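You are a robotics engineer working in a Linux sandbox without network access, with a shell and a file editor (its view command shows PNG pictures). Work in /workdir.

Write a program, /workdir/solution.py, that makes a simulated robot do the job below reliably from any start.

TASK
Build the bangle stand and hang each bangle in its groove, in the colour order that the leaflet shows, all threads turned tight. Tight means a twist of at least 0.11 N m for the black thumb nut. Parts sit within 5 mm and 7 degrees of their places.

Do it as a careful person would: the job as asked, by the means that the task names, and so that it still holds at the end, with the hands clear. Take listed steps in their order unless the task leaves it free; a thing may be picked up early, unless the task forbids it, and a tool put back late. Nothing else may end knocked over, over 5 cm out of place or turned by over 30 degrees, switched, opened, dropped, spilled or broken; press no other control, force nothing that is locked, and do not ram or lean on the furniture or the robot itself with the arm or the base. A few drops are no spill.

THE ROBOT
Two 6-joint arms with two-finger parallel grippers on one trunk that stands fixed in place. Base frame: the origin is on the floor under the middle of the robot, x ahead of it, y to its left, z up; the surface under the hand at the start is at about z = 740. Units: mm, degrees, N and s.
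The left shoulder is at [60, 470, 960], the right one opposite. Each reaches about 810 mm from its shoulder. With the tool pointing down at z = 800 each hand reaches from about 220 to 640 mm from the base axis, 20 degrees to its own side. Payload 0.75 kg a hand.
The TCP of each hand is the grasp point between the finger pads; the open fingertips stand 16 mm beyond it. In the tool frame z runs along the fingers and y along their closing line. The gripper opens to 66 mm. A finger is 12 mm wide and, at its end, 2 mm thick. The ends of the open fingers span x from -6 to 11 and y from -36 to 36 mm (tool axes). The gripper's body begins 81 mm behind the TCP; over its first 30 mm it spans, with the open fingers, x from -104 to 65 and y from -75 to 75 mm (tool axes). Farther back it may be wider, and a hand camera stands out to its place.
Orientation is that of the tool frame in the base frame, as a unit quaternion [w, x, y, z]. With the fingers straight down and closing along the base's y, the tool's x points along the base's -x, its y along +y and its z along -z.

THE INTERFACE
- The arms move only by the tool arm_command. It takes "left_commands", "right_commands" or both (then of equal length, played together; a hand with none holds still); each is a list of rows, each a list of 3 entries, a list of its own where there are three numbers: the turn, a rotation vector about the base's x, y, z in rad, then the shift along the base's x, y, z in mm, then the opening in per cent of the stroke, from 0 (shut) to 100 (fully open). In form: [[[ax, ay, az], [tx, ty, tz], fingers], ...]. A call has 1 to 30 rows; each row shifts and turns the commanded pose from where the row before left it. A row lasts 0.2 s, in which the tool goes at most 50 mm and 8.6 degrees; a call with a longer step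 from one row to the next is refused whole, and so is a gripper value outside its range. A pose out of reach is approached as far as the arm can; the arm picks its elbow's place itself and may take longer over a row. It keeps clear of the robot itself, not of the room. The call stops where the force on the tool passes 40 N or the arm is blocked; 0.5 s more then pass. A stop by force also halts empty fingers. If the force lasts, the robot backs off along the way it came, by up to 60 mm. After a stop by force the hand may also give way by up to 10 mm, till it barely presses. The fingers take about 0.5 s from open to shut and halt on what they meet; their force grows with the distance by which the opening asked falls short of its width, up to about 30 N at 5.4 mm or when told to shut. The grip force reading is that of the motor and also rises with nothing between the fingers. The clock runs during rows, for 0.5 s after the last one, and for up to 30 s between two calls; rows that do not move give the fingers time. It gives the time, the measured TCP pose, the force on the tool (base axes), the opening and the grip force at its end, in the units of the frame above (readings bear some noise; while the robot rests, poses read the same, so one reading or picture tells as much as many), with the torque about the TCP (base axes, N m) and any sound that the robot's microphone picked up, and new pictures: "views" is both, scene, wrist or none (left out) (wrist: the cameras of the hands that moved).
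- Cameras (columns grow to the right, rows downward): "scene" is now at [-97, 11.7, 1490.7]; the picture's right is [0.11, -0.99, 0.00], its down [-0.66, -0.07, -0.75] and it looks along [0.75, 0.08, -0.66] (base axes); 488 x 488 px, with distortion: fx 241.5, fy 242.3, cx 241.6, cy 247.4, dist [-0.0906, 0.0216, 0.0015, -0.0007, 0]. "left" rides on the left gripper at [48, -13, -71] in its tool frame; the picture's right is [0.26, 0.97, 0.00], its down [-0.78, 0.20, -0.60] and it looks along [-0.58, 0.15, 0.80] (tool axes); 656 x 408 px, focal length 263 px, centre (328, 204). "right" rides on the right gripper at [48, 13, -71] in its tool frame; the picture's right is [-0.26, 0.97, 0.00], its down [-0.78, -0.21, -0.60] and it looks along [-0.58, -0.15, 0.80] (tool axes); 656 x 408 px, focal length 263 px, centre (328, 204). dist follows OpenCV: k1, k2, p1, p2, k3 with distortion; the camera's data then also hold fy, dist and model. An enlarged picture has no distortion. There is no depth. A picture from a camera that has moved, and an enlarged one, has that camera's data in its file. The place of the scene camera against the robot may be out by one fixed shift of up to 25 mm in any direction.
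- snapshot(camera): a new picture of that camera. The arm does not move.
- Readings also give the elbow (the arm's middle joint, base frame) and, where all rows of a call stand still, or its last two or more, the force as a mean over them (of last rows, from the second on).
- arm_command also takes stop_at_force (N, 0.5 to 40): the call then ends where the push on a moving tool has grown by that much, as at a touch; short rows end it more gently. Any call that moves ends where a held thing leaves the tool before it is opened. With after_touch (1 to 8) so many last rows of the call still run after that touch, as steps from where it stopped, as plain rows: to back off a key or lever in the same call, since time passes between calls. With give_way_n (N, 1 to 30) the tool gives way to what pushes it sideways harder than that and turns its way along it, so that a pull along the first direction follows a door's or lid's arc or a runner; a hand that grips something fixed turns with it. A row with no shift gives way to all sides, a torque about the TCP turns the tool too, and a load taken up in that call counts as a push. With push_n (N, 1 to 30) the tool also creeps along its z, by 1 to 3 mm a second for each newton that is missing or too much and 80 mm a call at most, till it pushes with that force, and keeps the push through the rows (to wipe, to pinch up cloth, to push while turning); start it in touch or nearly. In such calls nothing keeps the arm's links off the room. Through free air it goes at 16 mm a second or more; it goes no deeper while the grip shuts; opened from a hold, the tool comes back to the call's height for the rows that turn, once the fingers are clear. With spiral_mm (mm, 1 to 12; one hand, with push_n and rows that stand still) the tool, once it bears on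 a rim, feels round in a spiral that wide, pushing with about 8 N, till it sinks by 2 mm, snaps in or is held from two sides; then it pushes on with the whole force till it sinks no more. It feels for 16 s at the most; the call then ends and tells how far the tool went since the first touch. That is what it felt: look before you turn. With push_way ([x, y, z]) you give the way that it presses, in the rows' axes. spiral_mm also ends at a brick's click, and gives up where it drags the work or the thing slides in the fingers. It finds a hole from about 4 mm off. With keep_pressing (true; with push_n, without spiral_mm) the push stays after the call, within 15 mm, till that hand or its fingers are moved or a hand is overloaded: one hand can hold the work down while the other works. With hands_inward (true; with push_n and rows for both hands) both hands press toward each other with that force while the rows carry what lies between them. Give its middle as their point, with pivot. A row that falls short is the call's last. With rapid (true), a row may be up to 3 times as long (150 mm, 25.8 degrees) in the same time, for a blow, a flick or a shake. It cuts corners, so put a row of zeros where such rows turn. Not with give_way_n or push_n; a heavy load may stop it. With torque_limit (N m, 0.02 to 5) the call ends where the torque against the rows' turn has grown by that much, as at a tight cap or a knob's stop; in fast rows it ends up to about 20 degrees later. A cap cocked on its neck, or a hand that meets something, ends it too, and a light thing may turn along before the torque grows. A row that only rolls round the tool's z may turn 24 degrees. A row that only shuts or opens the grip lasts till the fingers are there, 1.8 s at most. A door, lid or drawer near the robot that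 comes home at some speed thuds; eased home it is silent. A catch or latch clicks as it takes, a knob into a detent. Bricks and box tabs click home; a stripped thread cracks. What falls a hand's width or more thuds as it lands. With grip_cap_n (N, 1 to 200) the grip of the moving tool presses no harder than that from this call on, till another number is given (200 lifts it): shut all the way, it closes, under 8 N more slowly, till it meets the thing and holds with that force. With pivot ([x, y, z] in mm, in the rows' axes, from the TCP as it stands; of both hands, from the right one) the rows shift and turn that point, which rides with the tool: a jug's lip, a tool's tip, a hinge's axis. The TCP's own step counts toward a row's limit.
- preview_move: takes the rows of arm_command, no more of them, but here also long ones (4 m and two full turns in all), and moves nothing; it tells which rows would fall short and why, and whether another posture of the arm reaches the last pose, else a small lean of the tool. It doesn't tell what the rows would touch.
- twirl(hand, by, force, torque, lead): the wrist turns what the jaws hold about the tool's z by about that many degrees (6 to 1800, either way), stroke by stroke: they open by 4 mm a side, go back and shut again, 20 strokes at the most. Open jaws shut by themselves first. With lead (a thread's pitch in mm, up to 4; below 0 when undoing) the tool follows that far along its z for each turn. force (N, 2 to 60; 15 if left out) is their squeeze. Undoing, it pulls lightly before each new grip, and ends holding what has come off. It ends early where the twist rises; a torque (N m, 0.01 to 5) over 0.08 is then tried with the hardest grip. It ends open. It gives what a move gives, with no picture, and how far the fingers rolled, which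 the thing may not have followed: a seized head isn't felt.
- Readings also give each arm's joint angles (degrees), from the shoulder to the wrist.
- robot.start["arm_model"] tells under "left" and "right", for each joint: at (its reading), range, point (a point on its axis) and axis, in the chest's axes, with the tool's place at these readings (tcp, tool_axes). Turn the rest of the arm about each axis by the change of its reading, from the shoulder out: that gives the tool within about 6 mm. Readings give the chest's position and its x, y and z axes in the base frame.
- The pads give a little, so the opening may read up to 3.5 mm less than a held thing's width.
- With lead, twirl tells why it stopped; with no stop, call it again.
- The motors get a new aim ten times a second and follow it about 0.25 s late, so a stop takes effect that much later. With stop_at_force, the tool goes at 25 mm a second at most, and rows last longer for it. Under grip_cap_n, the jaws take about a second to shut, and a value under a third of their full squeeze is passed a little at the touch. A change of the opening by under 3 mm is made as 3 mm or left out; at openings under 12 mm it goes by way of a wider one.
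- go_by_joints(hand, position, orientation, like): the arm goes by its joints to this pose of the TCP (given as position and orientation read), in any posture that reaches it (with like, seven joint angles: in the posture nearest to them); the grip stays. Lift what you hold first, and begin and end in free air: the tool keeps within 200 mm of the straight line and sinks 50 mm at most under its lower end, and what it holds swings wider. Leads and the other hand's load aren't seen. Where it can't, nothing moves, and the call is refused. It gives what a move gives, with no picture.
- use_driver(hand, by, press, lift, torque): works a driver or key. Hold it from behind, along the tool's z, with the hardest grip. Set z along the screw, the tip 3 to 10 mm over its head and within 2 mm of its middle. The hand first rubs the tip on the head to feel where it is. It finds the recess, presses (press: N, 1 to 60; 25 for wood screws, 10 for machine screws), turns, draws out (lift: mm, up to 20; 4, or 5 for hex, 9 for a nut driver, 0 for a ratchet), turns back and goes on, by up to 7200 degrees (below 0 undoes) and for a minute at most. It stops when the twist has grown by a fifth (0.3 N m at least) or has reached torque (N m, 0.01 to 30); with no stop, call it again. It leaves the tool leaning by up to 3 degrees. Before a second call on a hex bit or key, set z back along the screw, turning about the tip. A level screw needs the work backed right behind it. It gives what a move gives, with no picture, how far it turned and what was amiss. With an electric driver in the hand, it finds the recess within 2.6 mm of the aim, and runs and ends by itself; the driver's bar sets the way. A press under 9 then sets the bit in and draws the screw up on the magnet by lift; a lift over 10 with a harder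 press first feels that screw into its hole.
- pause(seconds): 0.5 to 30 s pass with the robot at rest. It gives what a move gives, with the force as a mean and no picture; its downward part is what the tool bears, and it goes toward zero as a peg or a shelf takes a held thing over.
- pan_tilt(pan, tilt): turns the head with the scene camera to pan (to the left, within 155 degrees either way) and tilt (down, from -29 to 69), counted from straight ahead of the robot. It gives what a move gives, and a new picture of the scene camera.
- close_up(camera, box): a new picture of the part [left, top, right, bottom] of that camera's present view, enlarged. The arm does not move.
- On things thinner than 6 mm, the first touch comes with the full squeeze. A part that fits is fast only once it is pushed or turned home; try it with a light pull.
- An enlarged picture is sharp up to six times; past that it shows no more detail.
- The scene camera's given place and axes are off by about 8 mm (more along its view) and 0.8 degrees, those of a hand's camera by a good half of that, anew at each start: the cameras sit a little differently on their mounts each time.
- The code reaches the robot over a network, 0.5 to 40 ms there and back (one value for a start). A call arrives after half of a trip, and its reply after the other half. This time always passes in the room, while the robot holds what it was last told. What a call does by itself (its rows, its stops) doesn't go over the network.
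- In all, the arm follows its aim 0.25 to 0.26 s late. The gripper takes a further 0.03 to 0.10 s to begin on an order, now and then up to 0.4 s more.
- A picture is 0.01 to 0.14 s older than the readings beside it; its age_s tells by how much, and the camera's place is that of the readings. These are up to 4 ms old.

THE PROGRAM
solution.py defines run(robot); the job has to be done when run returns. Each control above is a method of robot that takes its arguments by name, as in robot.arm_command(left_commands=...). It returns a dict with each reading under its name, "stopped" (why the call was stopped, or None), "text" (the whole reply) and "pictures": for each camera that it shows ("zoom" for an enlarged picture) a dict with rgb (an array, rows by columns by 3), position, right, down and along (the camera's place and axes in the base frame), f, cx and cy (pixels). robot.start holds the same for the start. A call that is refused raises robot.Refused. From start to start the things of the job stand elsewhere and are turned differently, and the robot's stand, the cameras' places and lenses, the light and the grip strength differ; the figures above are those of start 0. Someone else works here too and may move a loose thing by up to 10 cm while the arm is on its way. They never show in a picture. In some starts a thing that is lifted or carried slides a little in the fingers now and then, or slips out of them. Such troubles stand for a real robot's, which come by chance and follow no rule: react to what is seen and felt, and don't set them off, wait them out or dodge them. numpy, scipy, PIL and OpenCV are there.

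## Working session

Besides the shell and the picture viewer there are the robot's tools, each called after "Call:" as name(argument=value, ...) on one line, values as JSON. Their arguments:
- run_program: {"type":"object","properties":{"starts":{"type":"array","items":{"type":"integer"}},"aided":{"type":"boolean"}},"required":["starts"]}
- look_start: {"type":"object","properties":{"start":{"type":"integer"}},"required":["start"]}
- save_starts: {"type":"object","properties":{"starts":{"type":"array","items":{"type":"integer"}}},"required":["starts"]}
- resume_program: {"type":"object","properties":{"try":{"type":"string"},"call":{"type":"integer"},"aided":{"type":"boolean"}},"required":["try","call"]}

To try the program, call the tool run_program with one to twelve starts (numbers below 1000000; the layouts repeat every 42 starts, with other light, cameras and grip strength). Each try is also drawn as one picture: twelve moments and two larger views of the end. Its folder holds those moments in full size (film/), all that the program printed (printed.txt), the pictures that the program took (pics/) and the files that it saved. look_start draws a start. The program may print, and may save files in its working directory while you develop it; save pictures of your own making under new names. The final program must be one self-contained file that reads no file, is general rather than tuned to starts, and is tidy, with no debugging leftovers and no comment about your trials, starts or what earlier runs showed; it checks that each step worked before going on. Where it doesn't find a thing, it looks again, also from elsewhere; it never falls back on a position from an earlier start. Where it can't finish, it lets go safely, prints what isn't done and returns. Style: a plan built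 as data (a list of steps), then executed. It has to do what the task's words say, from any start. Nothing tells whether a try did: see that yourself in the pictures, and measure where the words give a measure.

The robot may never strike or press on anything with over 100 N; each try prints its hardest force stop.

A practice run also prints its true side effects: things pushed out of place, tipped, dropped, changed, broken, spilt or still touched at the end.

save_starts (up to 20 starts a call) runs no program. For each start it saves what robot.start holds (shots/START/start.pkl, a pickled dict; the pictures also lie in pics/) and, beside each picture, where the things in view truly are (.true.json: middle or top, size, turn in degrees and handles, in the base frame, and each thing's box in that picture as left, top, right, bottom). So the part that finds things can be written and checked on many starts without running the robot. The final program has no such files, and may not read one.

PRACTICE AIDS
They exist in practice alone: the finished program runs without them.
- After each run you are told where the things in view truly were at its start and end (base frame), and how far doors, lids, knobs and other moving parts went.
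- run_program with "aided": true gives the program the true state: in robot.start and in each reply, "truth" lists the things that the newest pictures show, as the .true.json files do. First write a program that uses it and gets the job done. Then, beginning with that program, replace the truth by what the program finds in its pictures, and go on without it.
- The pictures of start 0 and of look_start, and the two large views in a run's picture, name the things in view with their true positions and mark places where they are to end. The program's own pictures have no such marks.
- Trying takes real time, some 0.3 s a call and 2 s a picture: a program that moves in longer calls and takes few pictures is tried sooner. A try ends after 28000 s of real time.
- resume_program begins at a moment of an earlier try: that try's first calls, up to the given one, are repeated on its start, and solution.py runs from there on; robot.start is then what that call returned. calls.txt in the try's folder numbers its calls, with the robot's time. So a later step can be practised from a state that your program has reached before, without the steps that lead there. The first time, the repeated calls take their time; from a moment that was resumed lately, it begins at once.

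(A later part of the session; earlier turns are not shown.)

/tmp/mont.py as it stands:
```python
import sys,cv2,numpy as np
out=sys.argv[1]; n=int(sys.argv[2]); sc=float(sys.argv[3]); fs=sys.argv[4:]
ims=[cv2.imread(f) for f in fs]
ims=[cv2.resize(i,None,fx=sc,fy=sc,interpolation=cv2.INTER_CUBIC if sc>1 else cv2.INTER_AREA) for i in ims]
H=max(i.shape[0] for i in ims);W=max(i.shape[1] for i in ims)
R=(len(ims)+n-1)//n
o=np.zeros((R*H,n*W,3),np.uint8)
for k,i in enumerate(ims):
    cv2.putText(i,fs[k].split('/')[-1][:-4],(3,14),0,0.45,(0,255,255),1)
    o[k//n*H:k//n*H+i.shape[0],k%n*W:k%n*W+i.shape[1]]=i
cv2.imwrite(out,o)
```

View /tmp/m.png

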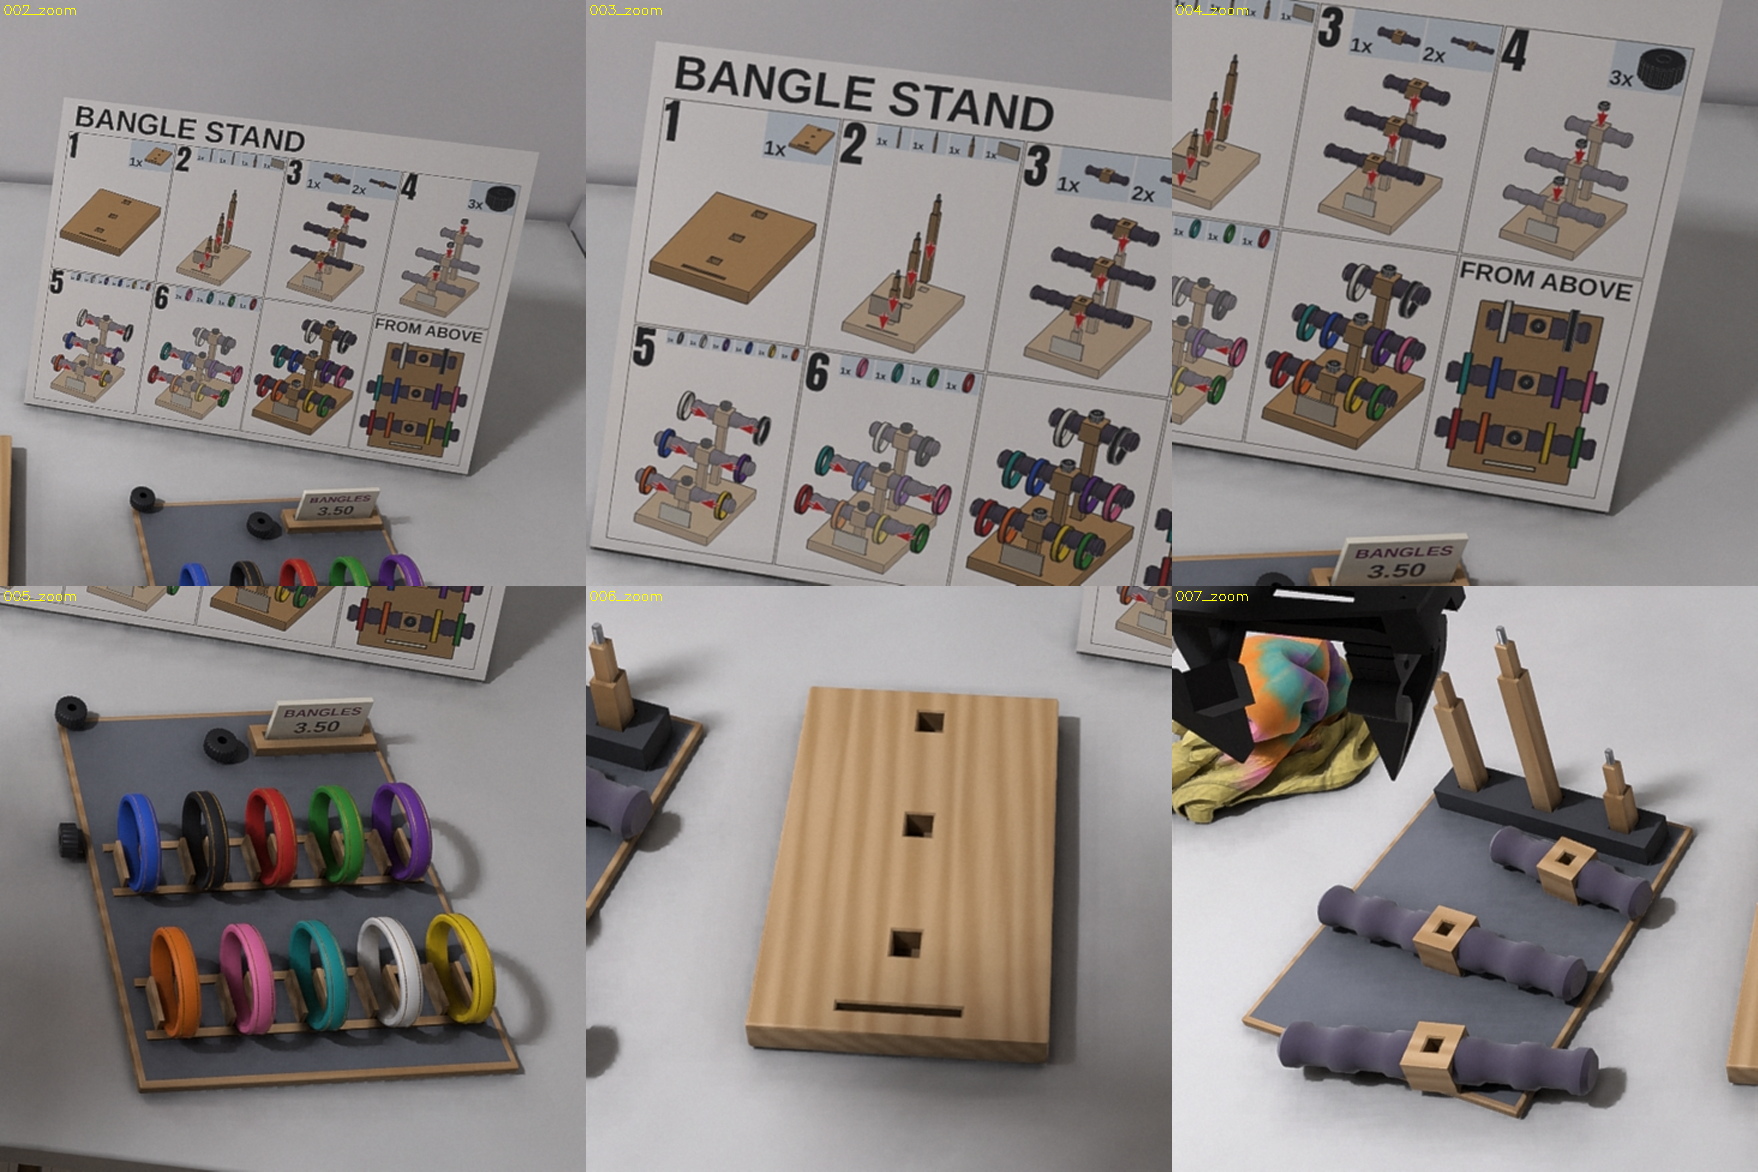

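View /workdir/runs/004_start0/film.png

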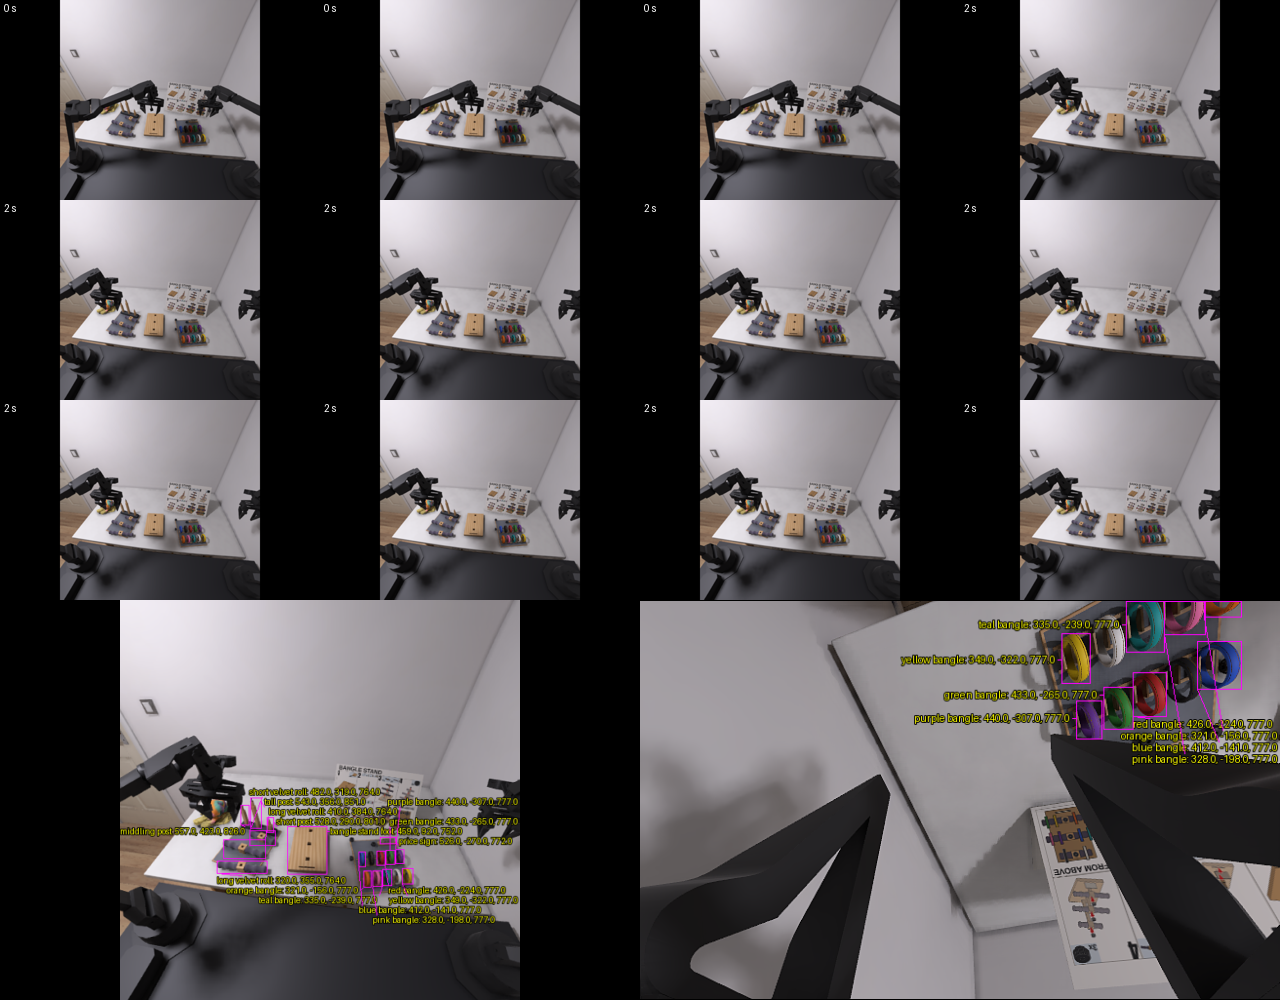

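```bash
cd /workdir; cat > solution.py <<'E'
import numpy as np, pickle, json
def proj(p,P):
    d=np.asarray(P,float)-p['position']
    x,y=d@p['right']/(d@p['along']),d@p['down']/(d@p['along'])
    k=p.get('dist',np.zeros(5)); r2=x*x+y*y; s=1+k[0]*r2+k[1]*r2*r2
    return p['cx']+p['f']*x*s,p['cy']+p.get('fy',p['f'])*y*s
def run(robot):
    s=robot.start
    T={}
    for t in s['truth']: T.setdefault(t['name'],t)
    def rows(h,goal):
        d=(np.array(goal)-s[h+'_position'])/12
        up=[[[0,0,0],[0,0,(1130-s[h+'_position'][2])/5],100]]*5
        return up+[[[0,0,0],[d[0],d[1],0],100]]*12
    r=robot.arm_command(right_commands=rows('right',[230,-600,1130]),left_commands=rows('left',[230,600,1130]),views="scene")
    sc=r['pictures']['scene']
    for t in r['truth']: T.setdefault(t['name'],t)
    log=[('scene',sc,r['truth'])]
    def zoom(name,P,size):
        u,v=proj(sc,P); h=size/2*sc['f']/np.linalg.norm(np.array(P)-sc['position'])
        z=robot.close_up(camera='scene',box=[max(0,u-h),max(0,v-h),min(487,u+h),min(487,v+h)])
        log.append((name,z['pictures']['zoom'],z.get('truth')))
    f=np.array(T['bangle stand foot']['centre']); 
    zoom('foot',f,380)
    zoom('left',np.array(T['tall post']['centre'])+[-90,0,-50],520)
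    red=np.array(T['red bangle']['centre'])
    zoom('right',red+[0,0,-10],450)
    zoom('leaf',red+[260,30,70],400)
    zoom('all',f,1100)
    pickle.dump(log,open('log.pkl','wb'))
E
```

```text
(no output)
```

Call:
run_program(starts=[6], aided=true)

```text
start 6: the program ran to its end; ended at 4 s after 6 calls; force stops 0; side effects: none; picture: runs/005_start6/film.png
truly, at the start (base frame, mm): bangle stand foot middle [598.0, -60.0, 752.0], turned -88.0 degrees; price sign middle [695.0, -377.0, 772.0], turned -90.0 degrees; short post middle [683.0, 202.0, 801.0], turned -89.0 degrees; long velvet roll middle [476.0, 193.0, 764.0], turned -85.0 degrees; red bangle middle [603.0, -315.0, 777.0], turned -90.0 degrees; orange bangle middle [511.0, -231.0, 777.0], turned -90.0 degrees; yellow bangle middle [511.0, -399.0, 777.0], turned -90.0 degrees; green bangle middle [603.0, -357.0, 777.0], turned -90.0 degrees; middling post middle [681.0, 338.0, 826.0], turned -89.0 degrees; long velvet roll middle [546.0, 269.0, 764.0], turned -89.0 degrees; teal bangle middle [511.0, -315.0, 777.0], turned -90.0 degrees; blue bangle middle [603.0, -231.0, 777.0], turned -90.0 degrees; purple bangle middle [603.0, -399.0, 777.0], turned -90.0 degrees; pink bangle middle [511.0, -273.0, 777.0], turned -90.0 degrees; tall post middle [682.0, 270.0, 851.0], turned -89.0 degrees; short velvet roll middle [623.0, 227.0, 764.0], turned -73.0 degrees
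truly, at the end (base frame, mm): bangle stand foot middle [598.0, -60.0, 752.0], turned -88.0 degrees; price sign middle [695.0, -377.0, 772.0], turned -90.0 degrees; short post middle [683.0, 202.0, 801.0], turned -89.0 degrees; long velvet roll middle [476.0, 193.0, 764.0], turned -85.0 degrees; red bangle middle [603.0, -315.0, 777.0], turned -90.0 degrees; orange bangle middle [511.0, -231.0, 777.0], turned -90.0 degrees; yellow bangle middle [511.0, -399.0, 777.0], turned -90.0 degrees; green bangle middle [603.0, -357.0, 777.0], turned -90.0 degrees; middling post middle [681.0, 338.0, 826.0], turned -89.0 degrees; long velvet roll middle [546.0, 269.0, 764.0], turned -89.0 degrees; teal bangle middle [511.0, -315.0, 777.0], turned -90.0 degrees; blue bangle middle [603.0, -231.0, 777.0], turned -90.0 degrees; purple bangle middle [603.0, -399.0, 777.0], turned -90.0 degrees; pink bangle middle [511.0, -273.0, 777.0], turned -90.0 degrees; tall post middle [682.0, 270.0, 851.0], turned -89.0 degrees; short velvet roll middle [623.0, 227.0, 764.0], turned -73.0 degrees
```

```bash
cd /workdir; ls runs/005_start6 runs/005_start6/pics; python3 /tmp/mont.py /tmp/m.png 3 1.0 runs/005_start6/pics/00[1-7]*.png; python3 -c "
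import pickle
for n,p,t in pickle.load(open('runs/005_start6/log.pkl','rb')):
    print(n,[x['name'] for x in t] if t else t)
    for x in t or []:
        if 'nut' in x['name'] or 'leaf' in x['name']: print(x)
"
```

```text
runs/005_start6:
calls.txt
film
film.png
log.pkl
pics
printed.txt
solution.py

runs/005_start6/pics:
000_left.json
000_left.png
000_right.json
000_right.png
000_scene.json
000_scene.png
001_scene.json
001_scene.png
002_zoom.json
002_zoom.png
003_zoom.json
003_zoom.png
004_zoom.json
004_zoom.png
005_zoom.json
005_zoom.png
006_zoom.json
006_zoom.png
scene ['bangle stand foot', 'price sign', 'short post', 'long velvet roll', 'red bangle', 'orange bangle', 'yellow bangle', 'green bangle', 'middling post', 'long velvet roll', 'teal bangle', 'blue bangle', 'purple bangle', 'pink bangle', 'tall post', 'short velvet roll']
foot ['bangle stand foot', 'price sign', 'short post', 'long velvet roll', 'red bangle', 'orange bangle', 'yellow bangle', 'green bangle', 'middling post', 'long velvet roll', 'teal bangle', 'blue bangle', 'purple bangle', 'pink bangle', 'tall post', 'short velvet roll']
left ['bangle stand foot', 'price sign', 'short post', 'long velvet roll', 'red bangle', 'orange bangle', 'yellow bangle', 'green bangle', 'middling post', 'long velvet roll', 'teal bangle', 'blue bangle', 'purple bangle', 'pink bangle', 'tall post', 'short velvet roll']
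right ['bangle stand foot', 'price sign', 'short post', 'long velvet roll', 'red bangle', 'orange bangle', 'yellow bangle', 'green bangle', 'middling post', 'long velvet roll', 'teal bangle', 'blue bangle', 'purple bangle', 'pink bangle', 'tall post', 'short velvet roll']
leaf ['bangle stand foot', 'price sign', 'short post', 'long velvet roll', 'red bangle', 'orange bangle', 'yellow bangle', 'green bangle', 'middling post', 'long velvet roll', 'teal bangle', 'blue bangle', 'purple bangle', 'pink bangle', 'tall post', 'short velvet roll']
all ['bangle stand foot', 'price sign', 'short post', 'long velvet roll', 'red bangle', 'orange bangle', 'yellow bangle', 'green bangle', 'middling post', 'long velvet roll', 'teal bangle', 'blue bangle', 'purple bangle', 'pink bangle', 'tall post', 'short velvet roll']
```

View /tmp/m.png

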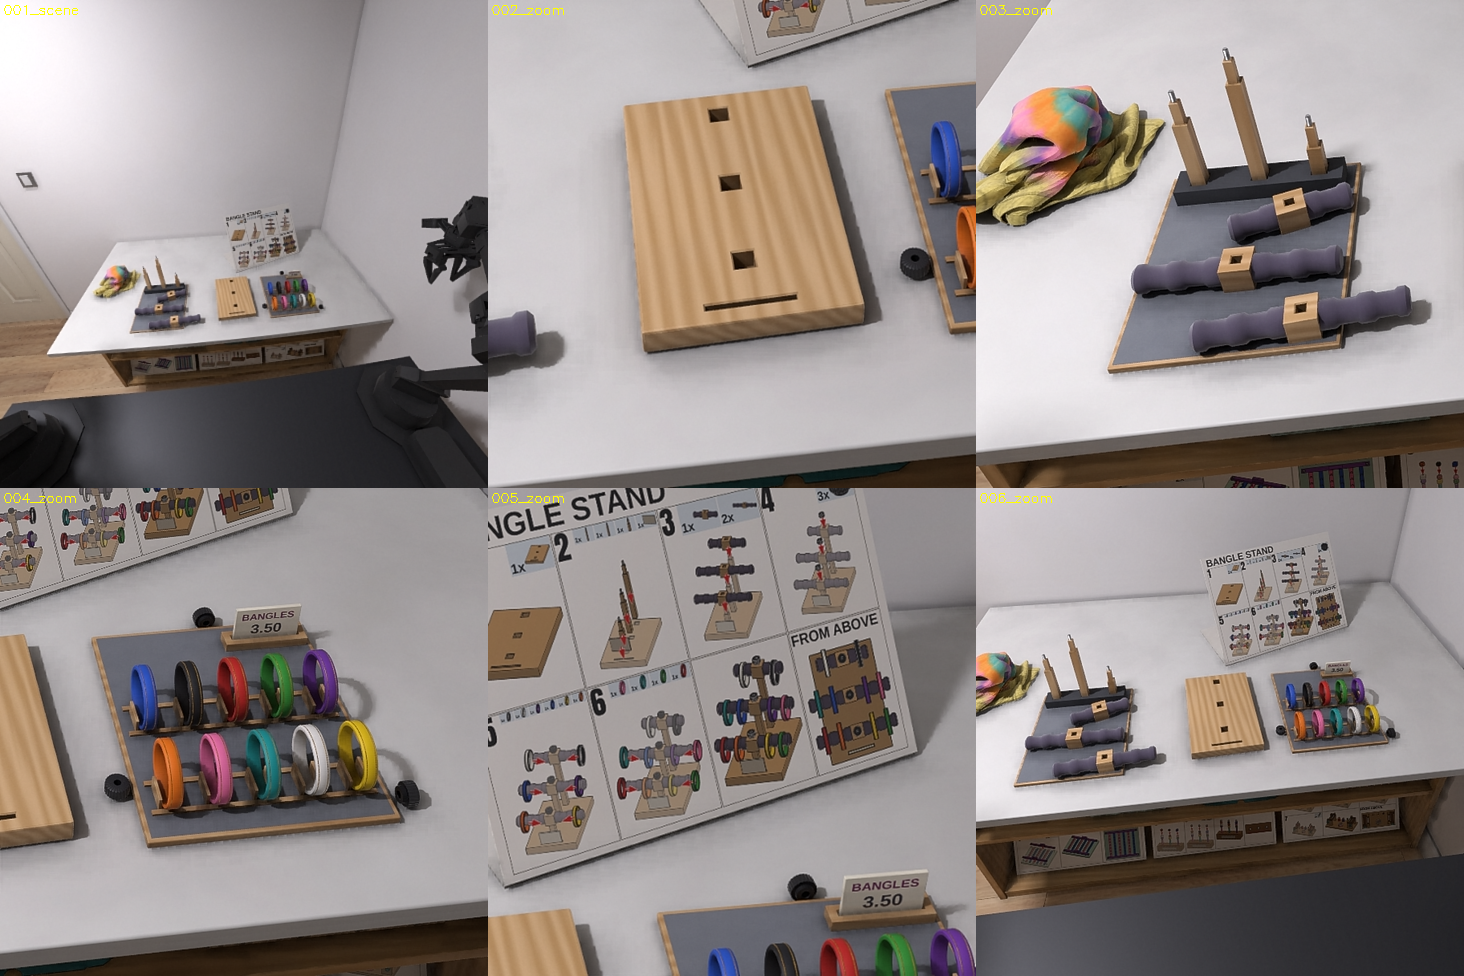

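Call:
run_program(starts=[1,2,4,7,10,14,17,18,21,24,29,36], aided=true)

```text
start 1: the program ran to its end; ended at 2 s after 6 calls; force stops 0; side effects: none; picture: runs/006_start1/film.png
truly, at the start (base frame, mm): bangle stand foot middle [481.0, 93.0, 752.0], turned -81.0 degrees; price sign middle [545.0, -327.0, 772.0], turned -90.0 degrees; short post middle [540.0, 263.0, 801.0], turned -97.0 degrees; long velvet roll middle [348.0, 433.0, 764.0], turned -107.0 degrees; red bangle middle [453.0, -265.0, 777.0], turned -90.0 degrees; orange bangle middle [361.0, -181.0, 777.0], turned -90.0 degrees; yellow bangle middle [361.0, -349.0, 777.0], turned -90.0 degrees; green bangle middle [453.0, -307.0, 777.0], turned -90.0 degrees; middling post middle [557.0, 398.0, 826.0], turned -97.0 degrees; long velvet roll middle [410.0, 242.0, 764.0], turned 3.0 degrees; teal bangle middle [361.0, -265.0, 777.0], turned -90.0 degrees; blue bangle middle [453.0, -181.0, 777.0], turned -90.0 degrees; purple bangle middle [453.0, -349.0, 777.0], turned -90.0 degrees; pink bangle middle [361.0, -223.0, 777.0], turned -90.0 degrees; tall post middle [549.0, 331.0, 851.0], turned -97.0 degrees; short velvet roll middle [503.0, 372.0, 764.0], turned 83.0 degrees
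truly, at the end (base frame, mm): bangle stand foot middle [481.0, 93.0, 752.0], turned -81.0 degrees; price sign middle [545.0, -327.0, 772.0], turned -90.0 degrees; short post middle [540.0, 263.0, 801.0], turned -97.0 degrees; long velvet roll middle [348.0, 433.0, 764.0], turned -107.0 degrees; red bangle middle [453.0, -265.0, 777.0], turned -90.0 degrees; orange bangle middle [361.0, -181.0, 777.0], turned -90.0 degrees; yellow bangle middle [361.0, -349.0, 777.0], turned -90.0 degrees; green bangle middle [453.0, -307.0, 777.0], turned -90.0 degrees; middling post middle [557.0, 398.0, 826.0], turned -97.0 degrees; long velvet roll middle [410.0, 242.0, 764.0], turned 3.0 degrees; teal bangle middle [361.0, -265.0, 777.0], turned -90.0 degrees; blue bangle middle [453.0, -181.0, 777.0], turned -90.0 degrees; purple bangle middle [453.0, -349.0, 777.0], turned -90.0 degrees; pink bangle middle [361.0, -223.0, 777.0], turned -90.0 degrees; tall post middle [549.0, 331.0, 851.0], turned -97.0 degrees; short velvet roll middle [503.0, 372.0, 764.0], turned 83.0 degrees

start 2: the program ran to its end; ended at 1 s after 6 calls; force stops 0; side effects: none; picture: runs/006_start2/film.png
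truly, at the start (base frame, mm): bangle stand foot middle [474.0, -80.0, 752.0], turned 172.0 degrees; price sign middle [558.0, -438.0, 772.0], turned -89.0 degrees; short post middle [545.0, 147.0, 801.0], turned -90.0 degrees; long velvet roll middle [300.0, 168.0, 760.0], turned 86.0 degrees; red bangle middle [465.0, -378.0, 777.0], turned -89.0 degrees; orange bangle middle [371.0, -296.0, 777.0], turned -89.0 degrees; yellow bangle middle [375.0, -464.0, 777.0], turned -89.0 degrees; green bangle middle [466.0, -420.0, 777.0], turned -89.0 degrees; middling post middle [545.0, 283.0, 826.0], turned -90.0 degrees; long velvet roll middle [377.0, 205.0, 764.0], turned -87.0 degrees; teal bangle middle [373.0, -380.0, 777.0], turned -89.0 degrees; blue bangle middle [463.0, -294.0, 777.0], turned -89.0 degrees; purple bangle middle [467.0, -462.0, 777.0], turned -89.0 degrees; pink bangle middle [372.0, -338.0, 777.0], turned -89.0 degrees; tall post middle [545.0, 215.0, 851.0], turned -90.0 degrees; short velvet roll middle [464.0, 191.0, 764.0], turned 103.0 degrees
truly, at the end (base frame, mm): bangle stand foot middle [474.0, -80.0, 752.0], turned 172.0 degrees; price sign middle [558.0, -438.0, 772.0], turned -89.0 degrees; short post middle [545.0, 147.0, 801.0], turned -90.0 degrees; long velvet roll middle [300.0, 168.0, 760.0], turned 86.0 degrees; red bangle middle [465.0, -378.0, 777.0], turned -89.0 degrees; orange bangle middle [371.0, -296.0, 777.0], turned -89.0 degrees; yellow bangle middle [375.0, -464.0, 777.0], turned -89.0 degrees; green bangle middle [466.0, -420.0, 777.0], turned -89.0 degrees; middling post middle [545.0, 283.0, 826.0], turned -90.0 degrees; long velvet roll middle [377.0, 205.0, 764.0], turned -87.0 degrees; teal bangle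 middle [373.0, -380.0, 777.0], turned -89.0 degrees; blue bangle middle [463.0, -294.0, 777.0], turned -89.0 degrees; purple bangle middle [467.0, -462.0, 777.0], turned -89.0 degrees; pink bangle middle [372.0, -338.0, 777.0], turned -89.0 degrees; tall post middle [545.0, 215.0, 851.0], turned -90.0 degrees; short velvet roll middle [464.0, 191.0, 764.0], turned 103.0 degrees

start 4: the program ran to its end; ended at 4 s after 6 calls; force stops 0; side effects: none; picture: runs/006_start4/film.png
truly, at the start (base frame, mm): bangle stand foot middle [499.0, 81.0, 752.0], turned 75.0 degrees; price sign middle [585.0, -282.0, 772.0], turned -88.0 degrees; short post middle [561.0, 287.0, 801.0], turned -106.0 degrees; long velvet roll middle [365.0, 388.0, 764.0], turned -110.0 degrees; red bangle middle [492.0, -223.0, 777.0], turned -88.0 degrees; orange bangle middle [397.0, -143.0, 777.0], turned -88.0 degrees; yellow bangle middle [403.0, -311.0, 777.0], turned -88.0 degrees; green bangle middle [493.0, -265.0, 777.0], turned -88.0 degrees; middling post middle [598.0, 419.0, 826.0], turned -106.0 degrees; long velvet roll middle [599.0, 475.0, 760.0], turned 164.0 degrees; teal bangle middle [400.0, -227.0, 777.0], turned -88.0 degrees; blue bangle middle [489.0, -139.0, 777.0], turned -88.0 degrees; purple bangle middle [495.0, -307.0, 777.0], turned -88.0 degrees; pink bangle middle [398.0, -185.0, 777.0], turned -88.0 degrees; tall post middle [579.0, 353.0, 851.0], turned -106.0 degrees; short velvet roll middle [468.0, 322.0, 764.0], turned 92.0 degrees
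truly, at the end (base frame, mm): bangle stand foot middle [499.0, 81.0, 752.0], turned 75.0 degrees; price sign middle [585.0, -282.0, 772.0], turned -88.0 degrees; short post middle [561.0, 287.0, 801.0], turned -106.0 degrees; long velvet roll middle [365.0, 388.0, 764.0], turned -110.0 degrees; red bangle middle [492.0, -223.0, 777.0], turned -88.0 degrees; orange bangle middle [397.0, -143.0, 777.0], turned -88.0 degrees; yellow bangle middle [403.0, -311.0, 777.0], turned -88.0 degrees; green bangle middle [493.0, -265.0, 777.0], turned -88.0 degrees; middling post middle [598.0, 419.0, 826.0], turned -106.0 degrees; long velvet roll middle [599.0, 475.0, 760.0], turned 164.0 degrees; teal bangle middle [400.0, -227.0, 777.0], turned -88.0 degrees; blue bangle middle [489.0, -139.0, 777.0], turned -88.0 degrees; purple bangle middle [495.0, -307.0, 777.0], turned -88.0 degrees; pink bangle middle [398.0, -185.0, 777.0], turned -88.0 degrees; tall post middle [579.0, 353.0, 851.0], turned -106.0 degrees; short velvet roll middle [468.0, 322.0, 764.0], turned 92.0 degrees

start 7: the program ran to its end; ended at 4 s after 6 calls; force stops 1, the hardest at 47 N; side effects: none; picture: runs/006_start7/film.png
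truly, at the start (base frame, mm): bangle stand foot middle [595.0, 85.0, 752.0], turned 164.0 degrees; price sign middle [637.0, -267.0, 772.0], turned -81.0 degrees; short post middle [614.0, 306.0, 801.0], turned -97.0 degrees; long velvet roll middle [426.0, 398.0, 764.0], turned -97.0 degrees; red bangle middle [537.0, -219.0, 777.0], turned -81.0 degrees; orange bangle middle [434.0, -150.0, 777.0], turned -81.0 degrees; yellow bangle middle [459.0, -316.0, 777.0], turned -81.0 degrees; green bangle middle [544.0, -261.0, 777.0], turned -81.0 degrees; middling post middle [631.0, 441.0, 826.0], turned -97.0 degrees; long velvet roll middle [487.0, 391.0, 764.0], turned -97.0 degrees; teal bangle middle [446.0, -233.0, 777.0], turned -81.0 degrees; blue bangle middle [525.0, -136.0, 777.0], turned -81.0 degrees; purple bangle middle [550.0, -302.0, 777.0], turned -81.0 degrees; pink bangle middle [440.0, -192.0, 777.0], turned -81.0 degrees; tall post middle [622.0, 373.0, 851.0], turned -97.0 degrees; short velvet roll middle [552.0, 340.0, 764.0], turned 93.0 degrees
truly, at the end (base frame, mm): bangle stand foot middle [595.0, 85.0, 752.0], turned 164.0 degrees; price sign middle [637.0, -267.0, 772.0], turned -81.0 degrees; short post middle [614.0, 306.0, 801.0], turned -97.0 degrees; long velvet roll middle [426.0, 398.0, 764.0], turned -97.0 degrees; red bangle middle [537.0, -219.0, 777.0], turned -81.0 degrees; orange bangle middle [434.0, -150.0, 777.0], turned -81.0 degrees; yellow bangle middle [459.0, -316.0, 777.0], turned -81.0 degrees; green bangle middle [544.0, -261.0, 777.0], turned -81.0 degrees; middling post middle [631.0, 441.0, 826.0], turned -97.0 degrees; long velvet roll middle [487.0, 391.0, 764.0], turned -97.0 degrees; teal bangle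 middle [446.0, -233.0, 777.0], turned -81.0 degrees; blue bangle middle [525.0, -136.0, 777.0], turned -81.0 degrees; purple bangle middle [550.0, -302.0, 777.0], turned -81.0 degrees; pink bangle middle [440.0, -192.0, 777.0], turned -81.0 degrees; tall post middle [622.0, 373.0, 851.0], turned -97.0 degrees; short velvet roll middle [552.0, 340.0, 764.0], turned 93.0 degrees

start 10: the program ran to its end; ended at 1 s after 6 calls; force stops 0; side effects: none; picture: runs/006_start10/film.png
truly, at the start (base frame, mm): bangle stand foot middle [506.0, -86.0, 752.0], turned 26.0 degrees; price sign middle [594.0, -418.0, 772.0], turned -90.0 degrees; short post middle [603.0, 136.0, 801.0], turned -90.0 degrees; long velvet roll middle [358.0, 276.0, 760.0], turned -86.0 degrees; red bangle middle [502.0, -356.0, 777.0], turned -90.0 degrees; orange bangle middle [409.0, -273.0, 777.0], turned -90.0 degrees; yellow bangle middle [410.0, -441.0, 777.0], turned -90.0 degrees; green bangle middle [502.0, -398.0, 777.0], turned -90.0 degrees; middling post middle [603.0, 272.0, 826.0], turned -90.0 degrees; long velvet roll middle [467.0, 204.0, 764.0], turned -90.0 degrees; teal bangle middle [410.0, -357.0, 777.0], turned -90.0 degrees; blue bangle middle [501.0, -272.0, 777.0], turned -90.0 degrees; purple bangle middle [502.0, -440.0, 777.0], turned -90.0 degrees; pink bangle middle [409.0, -315.0, 777.0], turned -90.0 degrees; tall post middle [603.0, 204.0, 851.0], turned -90.0 degrees; short velvet roll middle [529.0, 204.0, 764.0], turned -90.0 degrees
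truly, at the end (base frame, mm): bangle stand foot middle [506.0, -86.0, 752.0], turned 26.0 degrees; price sign middle [594.0, -418.0, 772.0], turned -90.0 degrees; short post middle [603.0, 136.0, 801.0], turned -90.0 degrees; long velvet roll middle [358.0, 276.0, 760.0], turned -86.0 degrees; red bangle middle [502.0, -356.0, 777.0], turned -90.0 degrees; orange bangle middle [409.0, -273.0, 777.0], turned -90.0 degrees; yellow bangle middle [410.0, -441.0, 777.0], turned -90.0 degrees; green bangle middle [502.0, -398.0, 777.0], turned -90.0 degrees; middling post middle [603.0, 272.0, 826.0], turned -90.0 degrees; long velvet roll middle [467.0, 204.0, 764.0], turned -90.0 degrees; teal bangle middle [410.0, -357.0, 777.0], turned -90.0 degrees; blue bangle middle [501.0, -272.0, 777.0], turned -90.0 degrees; purple bangle middle [502.0, -440.0, 777.0], turned -90.0 degrees; pink bangle middle [409.0, -315.0, 777.0], turned -90.0 degrees; tall post middle [603.0, 204.0, 851.0], turned -90.0 degrees; short velvet roll middle [529.0, 204.0, 764.0], turned -90.0 degrees

start 14: the program ran to its end; ended at 2 s after 6 calls; force stops 0; side effects: none; picture: runs/006_start14/film.png
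truly, at the start (base frame, mm): bangle stand foot middle [553.0, -17.0, 752.0], turned -8.0 degrees; price sign middle [611.0, -352.0, 772.0], turned -92.0 degrees; short post middle [628.0, 201.0, 801.0], turned -92.0 degrees; long velvet roll middle [419.0, 253.0, 764.0], turned -82.0 degrees; red bangle middle [522.0, -286.0, 777.0], turned -92.0 degrees; orange bangle middle [433.0, -199.0, 777.0], turned -92.0 degrees; yellow bangle middle [426.0, -366.0, 777.0], turned -92.0 degrees; green bangle middle [520.0, -328.0, 777.0], turned -92.0 degrees; middling post middle [633.0, 337.0, 826.0], turned -92.0 degrees; long velvet roll middle [495.0, 274.0, 764.0], turned -92.0 degrees; teal bangle middle [430.0, -282.0, 777.0], turned -92.0 degrees; blue bangle middle [525.0, -202.0, 777.0], turned -92.0 degrees; purple bangle middle [518.0, -370.0, 777.0], turned -92.0 degrees; pink bangle middle [432.0, -241.0, 777.0], turned -92.0 degrees; tall post middle [631.0, 269.0, 851.0], turned -92.0 degrees; short velvet roll middle [552.0, 344.0, 764.0], turned -90.0 degrees
truly, at the end (base frame, mm): bangle stand foot middle [553.0, -17.0, 752.0], turned -8.0 degrees; price sign middle [611.0, -352.0, 772.0], turned -92.0 degrees; short post middle [628.0, 201.0, 801.0], turned -92.0 degrees; long velvet roll middle [419.0, 253.0, 764.0], turned -82.0 degrees; red bangle middle [522.0, -286.0, 777.0], turned -92.0 degrees; orange bangle middle [433.0, -199.0, 777.0], turned -92.0 degrees; yellow bangle middle [426.0, -366.0, 777.0], turned -92.0 degrees; green bangle middle [520.0, -328.0, 777.0], turned -92.0 degrees; middling post middle [633.0, 337.0, 826.0], turned -92.0 degrees; long velvet roll middle [495.0, 274.0, 764.0], turned -92.0 degrees; teal bangle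 middle [430.0, -282.0, 777.0], turned -92.0 degrees; blue bangle middle [525.0, -202.0, 777.0], turned -92.0 degrees; purple bangle middle [518.0, -370.0, 777.0], turned -92.0 degrees; pink bangle middle [432.0, -241.0, 777.0], turned -92.0 degrees; tall post middle [631.0, 269.0, 851.0], turned -92.0 degrees; short velvet roll middle [552.0, 344.0, 764.0], turned -90.0 degrees

start 17: the program ran to its end; ended at 2 s after 6 calls; force stops 0; side effects: none; picture: runs/006_start17/film.png
truly, at the start (base frame, mm): bangle stand foot middle [529.0, 38.0, 752.0], turned -158.0 degrees; price sign middle [602.0, -331.0, 772.0], turned -81.0 degrees; short post middle [617.0, 249.0, 801.0], turned -97.0 degrees; long velvet roll middle [431.0, 413.0, 764.0], turned 84.0 degrees; red bangle middle [502.0, -284.0, 777.0], turned -81.0 degrees; orange bangle middle [398.0, -215.0, 777.0], turned -81.0 degrees; yellow bangle middle [424.0, -381.0, 777.0], turned -81.0 degrees; green bangle middle [508.0, -325.0, 777.0], turned -81.0 degrees; middling post middle [635.0, 384.0, 826.0], turned -97.0 degrees; long velvet roll middle [491.0, 334.0, 764.0], turned -97.0 degrees; teal bangle middle [411.0, -298.0, 777.0], turned -81.0 degrees; blue bangle middle [489.0, -201.0, 777.0], turned -81.0 degrees; purple bangle middle [515.0, -367.0, 777.0], turned -81.0 degrees; pink bangle middle [404.0, -256.0, 777.0], turned -81.0 degrees; tall post middle [626.0, 317.0, 851.0], turned -97.0 degrees; short velvet roll middle [549.0, 380.0, 764.0], turned 76.0 degrees
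truly, at the end (base frame, mm): bangle stand foot middle [529.0, 38.0, 752.0], turned -158.0 degrees; price sign middle [602.0, -331.0, 772.0], turned -81.0 degrees; short post middle [617.0, 249.0, 801.0], turned -97.0 degrees; long velvet roll middle [431.0, 413.0, 764.0], turned 84.0 degrees; red bangle middle [502.0, -284.0, 777.0], turned -81.0 degrees; orange bangle middle [398.0, -215.0, 777.0], turned -81.0 degrees; yellow bangle middle [424.0, -381.0, 777.0], turned -81.0 degrees; green bangle middle [508.0, -325.0, 777.0], turned -81.0 degrees; middling post middle [635.0, 384.0, 826.0], turned -97.0 degrees; long velvet roll middle [491.0, 334.0, 764.0], turned -97.0 degrees; teal bangle middle [411.0, -298.0, 777.0], turned -81.0 degrees; blue bangle middle [489.0, -201.0, 777.0], turned -81.0 degrees; purple bangle middle [515.0, -367.0, 777.0], turned -81.0 degrees; pink bangle middle [404.0, -256.0, 777.0], turned -81.0 degrees; tall post middle [626.0, 317.0, 851.0], turned -97.0 degrees; short velvet roll middle [549.0, 380.0, 764.0], turned 76.0 degrees

start 18: the program ran to its end; ended at 1 s after 6 calls; force stops 0; side effects: none; picture: runs/006_start18/film.png
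truly, at the start (base frame, mm): bangle stand foot middle [395.0, -77.0, 752.0], turned 44.0 degrees; price sign middle [500.0, -417.0, 772.0], turned -89.0 degrees; short post middle [503.0, 134.0, 801.0], turned -95.0 degrees; long velvet roll middle [311.0, 218.0, 764.0], turned -95.0 degrees; red bangle middle [407.0, -357.0, 777.0], turned -89.0 degrees; orange bangle middle [314.0, -274.0, 777.0], turned -89.0 degrees; yellow bangle middle [316.0, -442.0, 777.0], turned -89.0 degrees; green bangle middle [408.0, -399.0, 777.0], turned -89.0 degrees; middling post middle [514.0, 270.0, 826.0], turned -95.0 degrees; long velvet roll middle [373.0, 213.0, 764.0], turned -95.0 degrees; teal bangle middle [315.0, -358.0, 777.0], turned -89.0 degrees; blue bangle middle [406.0, -273.0, 777.0], turned -89.0 degrees; purple bangle middle [408.0, -441.0, 777.0], turned -89.0 degrees; pink bangle middle [314.0, -316.0, 777.0], turned -89.0 degrees; tall post middle [508.0, 202.0, 851.0], turned -95.0 degrees; short velvet roll middle [532.0, 323.0, 761.0], turned -3.0 degrees
truly, at the end (base frame, mm): bangle stand foot middle [395.0, -77.0, 752.0], turned 44.0 degrees; price sign middle [500.0, -417.0, 772.0], turned -89.0 degrees; short post middle [503.0, 134.0, 801.0], turned -95.0 degrees; long velvet roll middle [311.0, 218.0, 764.0], turned -95.0 degrees; red bangle middle [407.0, -357.0, 777.0], turned -89.0 degrees; orange bangle middle [314.0, -274.0, 777.0], turned -89.0 degrees; yellow bangle middle [316.0, -442.0, 777.0], turned -89.0 degrees; green bangle middle [408.0, -399.0, 777.0], turned -89.0 degrees; middling post middle [514.0, 270.0, 826.0], turned -95.0 degrees; long velvet roll middle [373.0, 213.0, 764.0], turned -95.0 degrees; teal bangle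 middle [315.0, -358.0, 777.0], turned -89.0 degrees; blue bangle middle [406.0, -273.0, 777.0], turned -89.0 degrees; purple bangle middle [408.0, -441.0, 777.0], turned -89.0 degrees; pink bangle middle [314.0, -316.0, 777.0], turned -89.0 degrees; tall post middle [508.0, 202.0, 851.0], turned -95.0 degrees; short velvet roll middle [532.0, 323.0, 761.0], turned -3.0 degrees

start 21: the program ran to its end; ended at 4 s after 6 calls; force stops 1, the hardest at 47 N; side effects: none; picture: runs/006_start21/film.png
truly, at the start (base frame, mm): bangle stand foot middle [510.0, 16.0, 752.0], turned 96.0 degrees; price sign middle [578.0, -288.0, 772.0], turned -95.0 degrees; short post middle [618.0, 315.0, 801.0], turned -79.0 degrees; long velvet roll middle [418.0, 257.0, 764.0], turned 85.0 degrees; red bangle middle [491.0, -218.0, 777.0], turned -95.0 degrees; orange bangle middle [407.0, -127.0, 777.0], turned -95.0 degrees; yellow bangle middle [393.0, -294.0, 777.0], turned -95.0 degrees; green bangle middle [488.0, -260.0, 777.0], turned -95.0 degrees; middling post middle [592.0, 449.0, 826.0], turned -79.0 degrees; long velvet roll middle [489.0, 331.0, 764.0], turned -80.0 degrees; teal bangle middle [400.0, -210.0, 777.0], turned -95.0 degrees; blue bangle middle [499.0, -134.0, 777.0], turned -95.0 degrees; purple bangle middle [484.0, -302.0, 777.0], turned -95.0 degrees; pink bangle middle [403.0, -169.0, 777.0], turned -95.0 degrees; tall post middle [605.0, 382.0, 851.0], turned -79.0 degrees; short velvet roll middle [532.0, 368.0, 764.0], turned -79.0 degrees
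truly, at the end (base frame, mm): bangle stand foot middle [510.0, 16.0, 752.0], turned 96.0 degrees; price sign middle [578.0, -288.0, 772.0], turned -95.0 degrees; short post middle [618.0, 315.0, 801.0], turned -79.0 degrees; long velvet roll middle [418.0, 257.0, 764.0], turned 85.0 degrees; red bangle middle [491.0, -218.0, 777.0], turned -95.0 degrees; orange bangle middle [407.0, -127.0, 777.0], turned -95.0 degrees; yellow bangle middle [393.0, -294.0, 777.0], turned -95.0 degrees; green bangle middle [488.0, -260.0, 777.0], turned -95.0 degrees; middling post middle [592.0, 449.0, 826.0], turned -79.0 degrees; long velvet roll middle [489.0, 331.0, 764.0], turned -80.0 degrees; teal bangle middle [400.0, -210.0, 777.0], turned -95.0 degrees; blue bangle middle [499.0, -134.0, 777.0], turned -95.0 degrees; purple bangle middle [484.0, -302.0, 777.0], turned -95.0 degrees; pink bangle middle [403.0, -169.0, 777.0], turned -95.0 degrees; tall post middle [605.0, 382.0, 851.0], turned -79.0 degrees; short velvet roll middle [532.0, 368.0, 764.0], turned -79.0 degrees

start 24: the program ran to its end; ended at 1 s after 6 calls; force stops 0; side effects: none; picture: runs/006_start24/film.png
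truly, at the start (base frame, mm): bangle stand foot middle [522.0, -47.0, 752.0], turned -96.0 degrees; price sign middle [586.0, -386.0, 772.0], turned -89.0 degrees; short post middle [595.0, 197.0, 801.0], turned -90.0 degrees; long velvet roll middle [375.0, 174.0, 764.0], turned 109.0 degrees; red bangle middle [493.0, -326.0, 777.0], turned -89.0 degrees; orange bangle middle [400.0, -243.0, 777.0], turned -89.0 degrees; yellow bangle middle [402.0, -411.0, 777.0], turned -89.0 degrees; green bangle middle [494.0, -368.0, 777.0], turned -89.0 degrees; middling post middle [595.0, 333.0, 826.0], turned -90.0 degrees; long velvet roll middle [432.0, 371.0, 764.0], turned 145.0 degrees; teal bangle middle [401.0, -327.0, 777.0], turned -89.0 degrees; blue bangle middle [492.0, -242.0, 777.0], turned -89.0 degrees; purple bangle middle [494.0, -410.0, 777.0], turned -89.0 degrees; pink bangle middle [400.0, -285.0, 777.0], turned -89.0 degrees; tall post middle [595.0, 265.0, 851.0], turned -90.0 degrees; short velvet roll middle [522.0, 153.0, 764.0], turned 102.0 degrees
truly, at the end (base frame, mm): bangle stand foot middle [522.0, -47.0, 752.0], turned -96.0 degrees; price sign middle [586.0, -386.0, 772.0], turned -89.0 degrees; short post middle [595.0, 197.0, 801.0], turned -90.0 degrees; long velvet roll middle [375.0, 174.0, 764.0], turned 109.0 degrees; red bangle middle [493.0, -326.0, 777.0], turned -89.0 degrees; orange bangle middle [400.0, -243.0, 777.0], turned -89.0 degrees; yellow bangle middle [402.0, -411.0, 777.0], turned -89.0 degrees; green bangle middle [494.0, -368.0, 777.0], turned -89.0 degrees; middling post middle [595.0, 333.0, 826.0], turned -90.0 degrees; long velvet roll middle [432.0, 371.0, 764.0], turned 145.0 degrees; teal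 bangle middle [401.0, -327.0, 777.0], turned -89.0 degrees; blue bangle middle [492.0, -242.0, 777.0], turned -89.0 degrees; purple bangle middle [494.0, -410.0, 777.0], turned -89.0 degrees; pink bangle middle [400.0, -285.0, 777.0], turned -89.0 degrees; tall post middle [595.0, 265.0, 851.0], turned -90.0 degrees; short velvet roll middle [522.0, 153.0, 764.0], turned 102.0 degrees

start 29: the program ran to its end; ended at 2 s after 6 calls; force stops 0; side effects: none; picture: runs/006_start29/film.png
truly, at the start (base frame, mm): bangle stand foot middle [570.0, 82.0, 752.0], turned -92.0 degrees; price sign middle [660.0, -332.0, 772.0], turned -85.0 degrees; short post middle [635.0, 245.0, 801.0], turned -88.0 degrees; long velvet roll middle [434.0, 306.0, 764.0], turned -88.0 degrees; red bangle middle [563.0, -279.0, 777.0], turned -85.0 degrees; orange bangle middle [464.0, -203.0, 777.0], turned -85.0 degrees; yellow bangle middle [479.0, -371.0, 777.0], turned -85.0 degrees; green bangle middle [566.0, -320.0, 777.0], turned -85.0 degrees; long velvet roll middle [496.0, 308.0, 764.0], turned -88.0 degrees; teal bangle middle [471.0, -287.0, 777.0], turned -85.0 degrees; blue bangle middle [555.0, -195.0, 777.0], turned -85.0 degrees; purple bangle middle [570.0, -362.0, 777.0], turned -85.0 degrees; pink bangle middle [467.0, -245.0, 777.0], turned -85.0 degrees; tall post middle [632.0, 313.0, 851.0], turned -88.0 degrees; short velvet roll middle [565.0, 284.0, 764.0], turned 98.0 degrees; white bangle middle [475.0, -329.0, 777.0], turned -85.0 degrees
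truly, at the end (base frame, mm): bangle stand foot middle [570.0, 82.0, 752.0], turned -92.0 degrees; price sign middle [660.0, -332.0, 772.0], turned -85.0 degrees; short post middle [635.0, 245.0, 801.0], turned -88.0 degrees; long velvet roll middle [434.0, 306.0, 764.0], turned -88.0 degrees; red bangle middle [563.0, -279.0, 777.0], turned -85.0 degrees; orange bangle middle [464.0, -203.0, 777.0], turned -85.0 degrees; yellow bangle middle [479.0, -371.0, 777.0], turned -85.0 degrees; green bangle middle [566.0, -320.0, 777.0], turned -85.0 degrees; middling post middle [630.0, 381.0, 826.0], turned -88.0 degrees; long velvet roll middle [496.0, 308.0, 764.0], turned -88.0 degrees; teal bangle middle [471.0, -287.0, 777.0], turned -85.0 degrees; blue bangle middle [555.0, -195.0, 777.0], turned -85.0 degrees; purple bangle middle [570.0, -362.0, 777.0], turned -85.0 degrees; pink bangle middle [467.0, -245.0, 777.0], turned -85.0 degrees; tall post middle [632.0, 313.0, 851.0], turned -88.0 degrees; short velvet roll middle [565.0, 284.0, 764.0], turned 98.0 degrees

start 36: the program ran to its end; ended at 1 s after 6 calls; force stops 0; side effects: none; picture: runs/006_start36/film.png
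truly, at the start (base frame, mm): bangle stand foot middle [552.0, -110.0, 752.0], turned -102.0 degrees; price sign middle [637.0, -411.0, 772.0], turned -83.0 degrees; short post middle [615.0, 130.0, 801.0], turned -103.0 degrees; long velvet roll middle [437.0, 240.0, 764.0], turned -103.0 degrees; red bangle middle [538.0, -361.0, 777.0], turned -83.0 degrees; orange bangle middle [436.0, -290.0, 777.0], turned -83.0 degrees; yellow bangle middle [458.0, -456.0, 777.0], turned -83.0 degrees; green bangle middle [544.0, -403.0, 777.0], turned -83.0 degrees; middling post middle [645.0, 263.0, 826.0], turned -103.0 degrees; long velvet roll middle [498.0, 227.0, 764.0], turned -103.0 degrees; teal bangle middle [447.0, -373.0, 777.0], turned -83.0 degrees; blue bangle middle [527.0, -278.0, 777.0], turned -83.0 degrees; purple bangle middle [549.0, -444.0, 777.0], turned -83.0 degrees; pink bangle middle [442.0, -331.0, 777.0], turned -83.0 degrees; tall post middle [630.0, 196.0, 851.0], turned -103.0 degrees; short velvet roll middle [541.0, 123.0, 764.0], turned -85.0 degrees
truly, at the end (base frame, mm): bangle stand foot middle [552.0, -110.0, 752.0], turned -102.0 degrees; price sign middle [637.0, -411.0, 772.0], turned -83.0 degrees; short post middle [615.0, 130.0, 801.0], turned -103.0 degrees; long velvet roll middle [437.0, 240.0, 764.0], turned -103.0 degrees; red bangle middle [538.0, -361.0, 777.0], turned -83.0 degrees; orange bangle middle [436.0, -290.0, 777.0], turned -83.0 degrees; yellow bangle middle [458.0, -456.0, 777.0], turned -83.0 degrees; green bangle middle [544.0, -403.0, 777.0], turned -83.0 degrees; middling post middle [645.0, 263.0, 826.0], turned -103.0 degrees; long velvet roll middle [498.0, 227.0, 764.0], turned -103.0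 degrees; teal bangle middle [447.0, -373.0, 777.0], turned -83.0 degrees; blue bangle middle [527.0, -278.0, 777.0], turned -83.0 degrees; purple bangle middle [549.0, -444.0, 777.0], turned -83.0 degrees; pink bangle middle [442.0, -331.0, 777.0], turned -83.0 degrees; tall post middle [630.0, 196.0, 851.0], turned -103.0 degrees; short velvet roll middle [541.0, 123.0, 764.0], turned -85.0 degrees
```

```bash
cd /workdir; python3 /tmp/mont.py /tmp/m.png 4 0.9 $(for s in 1 2 4 7 10 14 17 18 21 24 29 36; do echo runs/006_start$s/pics/001_scene.png; done); python3 /tmp/mont.py /tmp/m2.png 4 0.9 $(for s in 1 2 4 7 10 14 17 18 21 24 29 36; do echo runs/006_start$s/pics/004_zoom.png; done); cat runs/006_start2/calls.txt runs/006_start2/printed.txt
```

```text
1 1.0 s arm_command
2 1.0 s close_up
3 1.0 s close_up
4 1.0 s close_up
5 1.0 s close_up
6 1.0 s close_up
```

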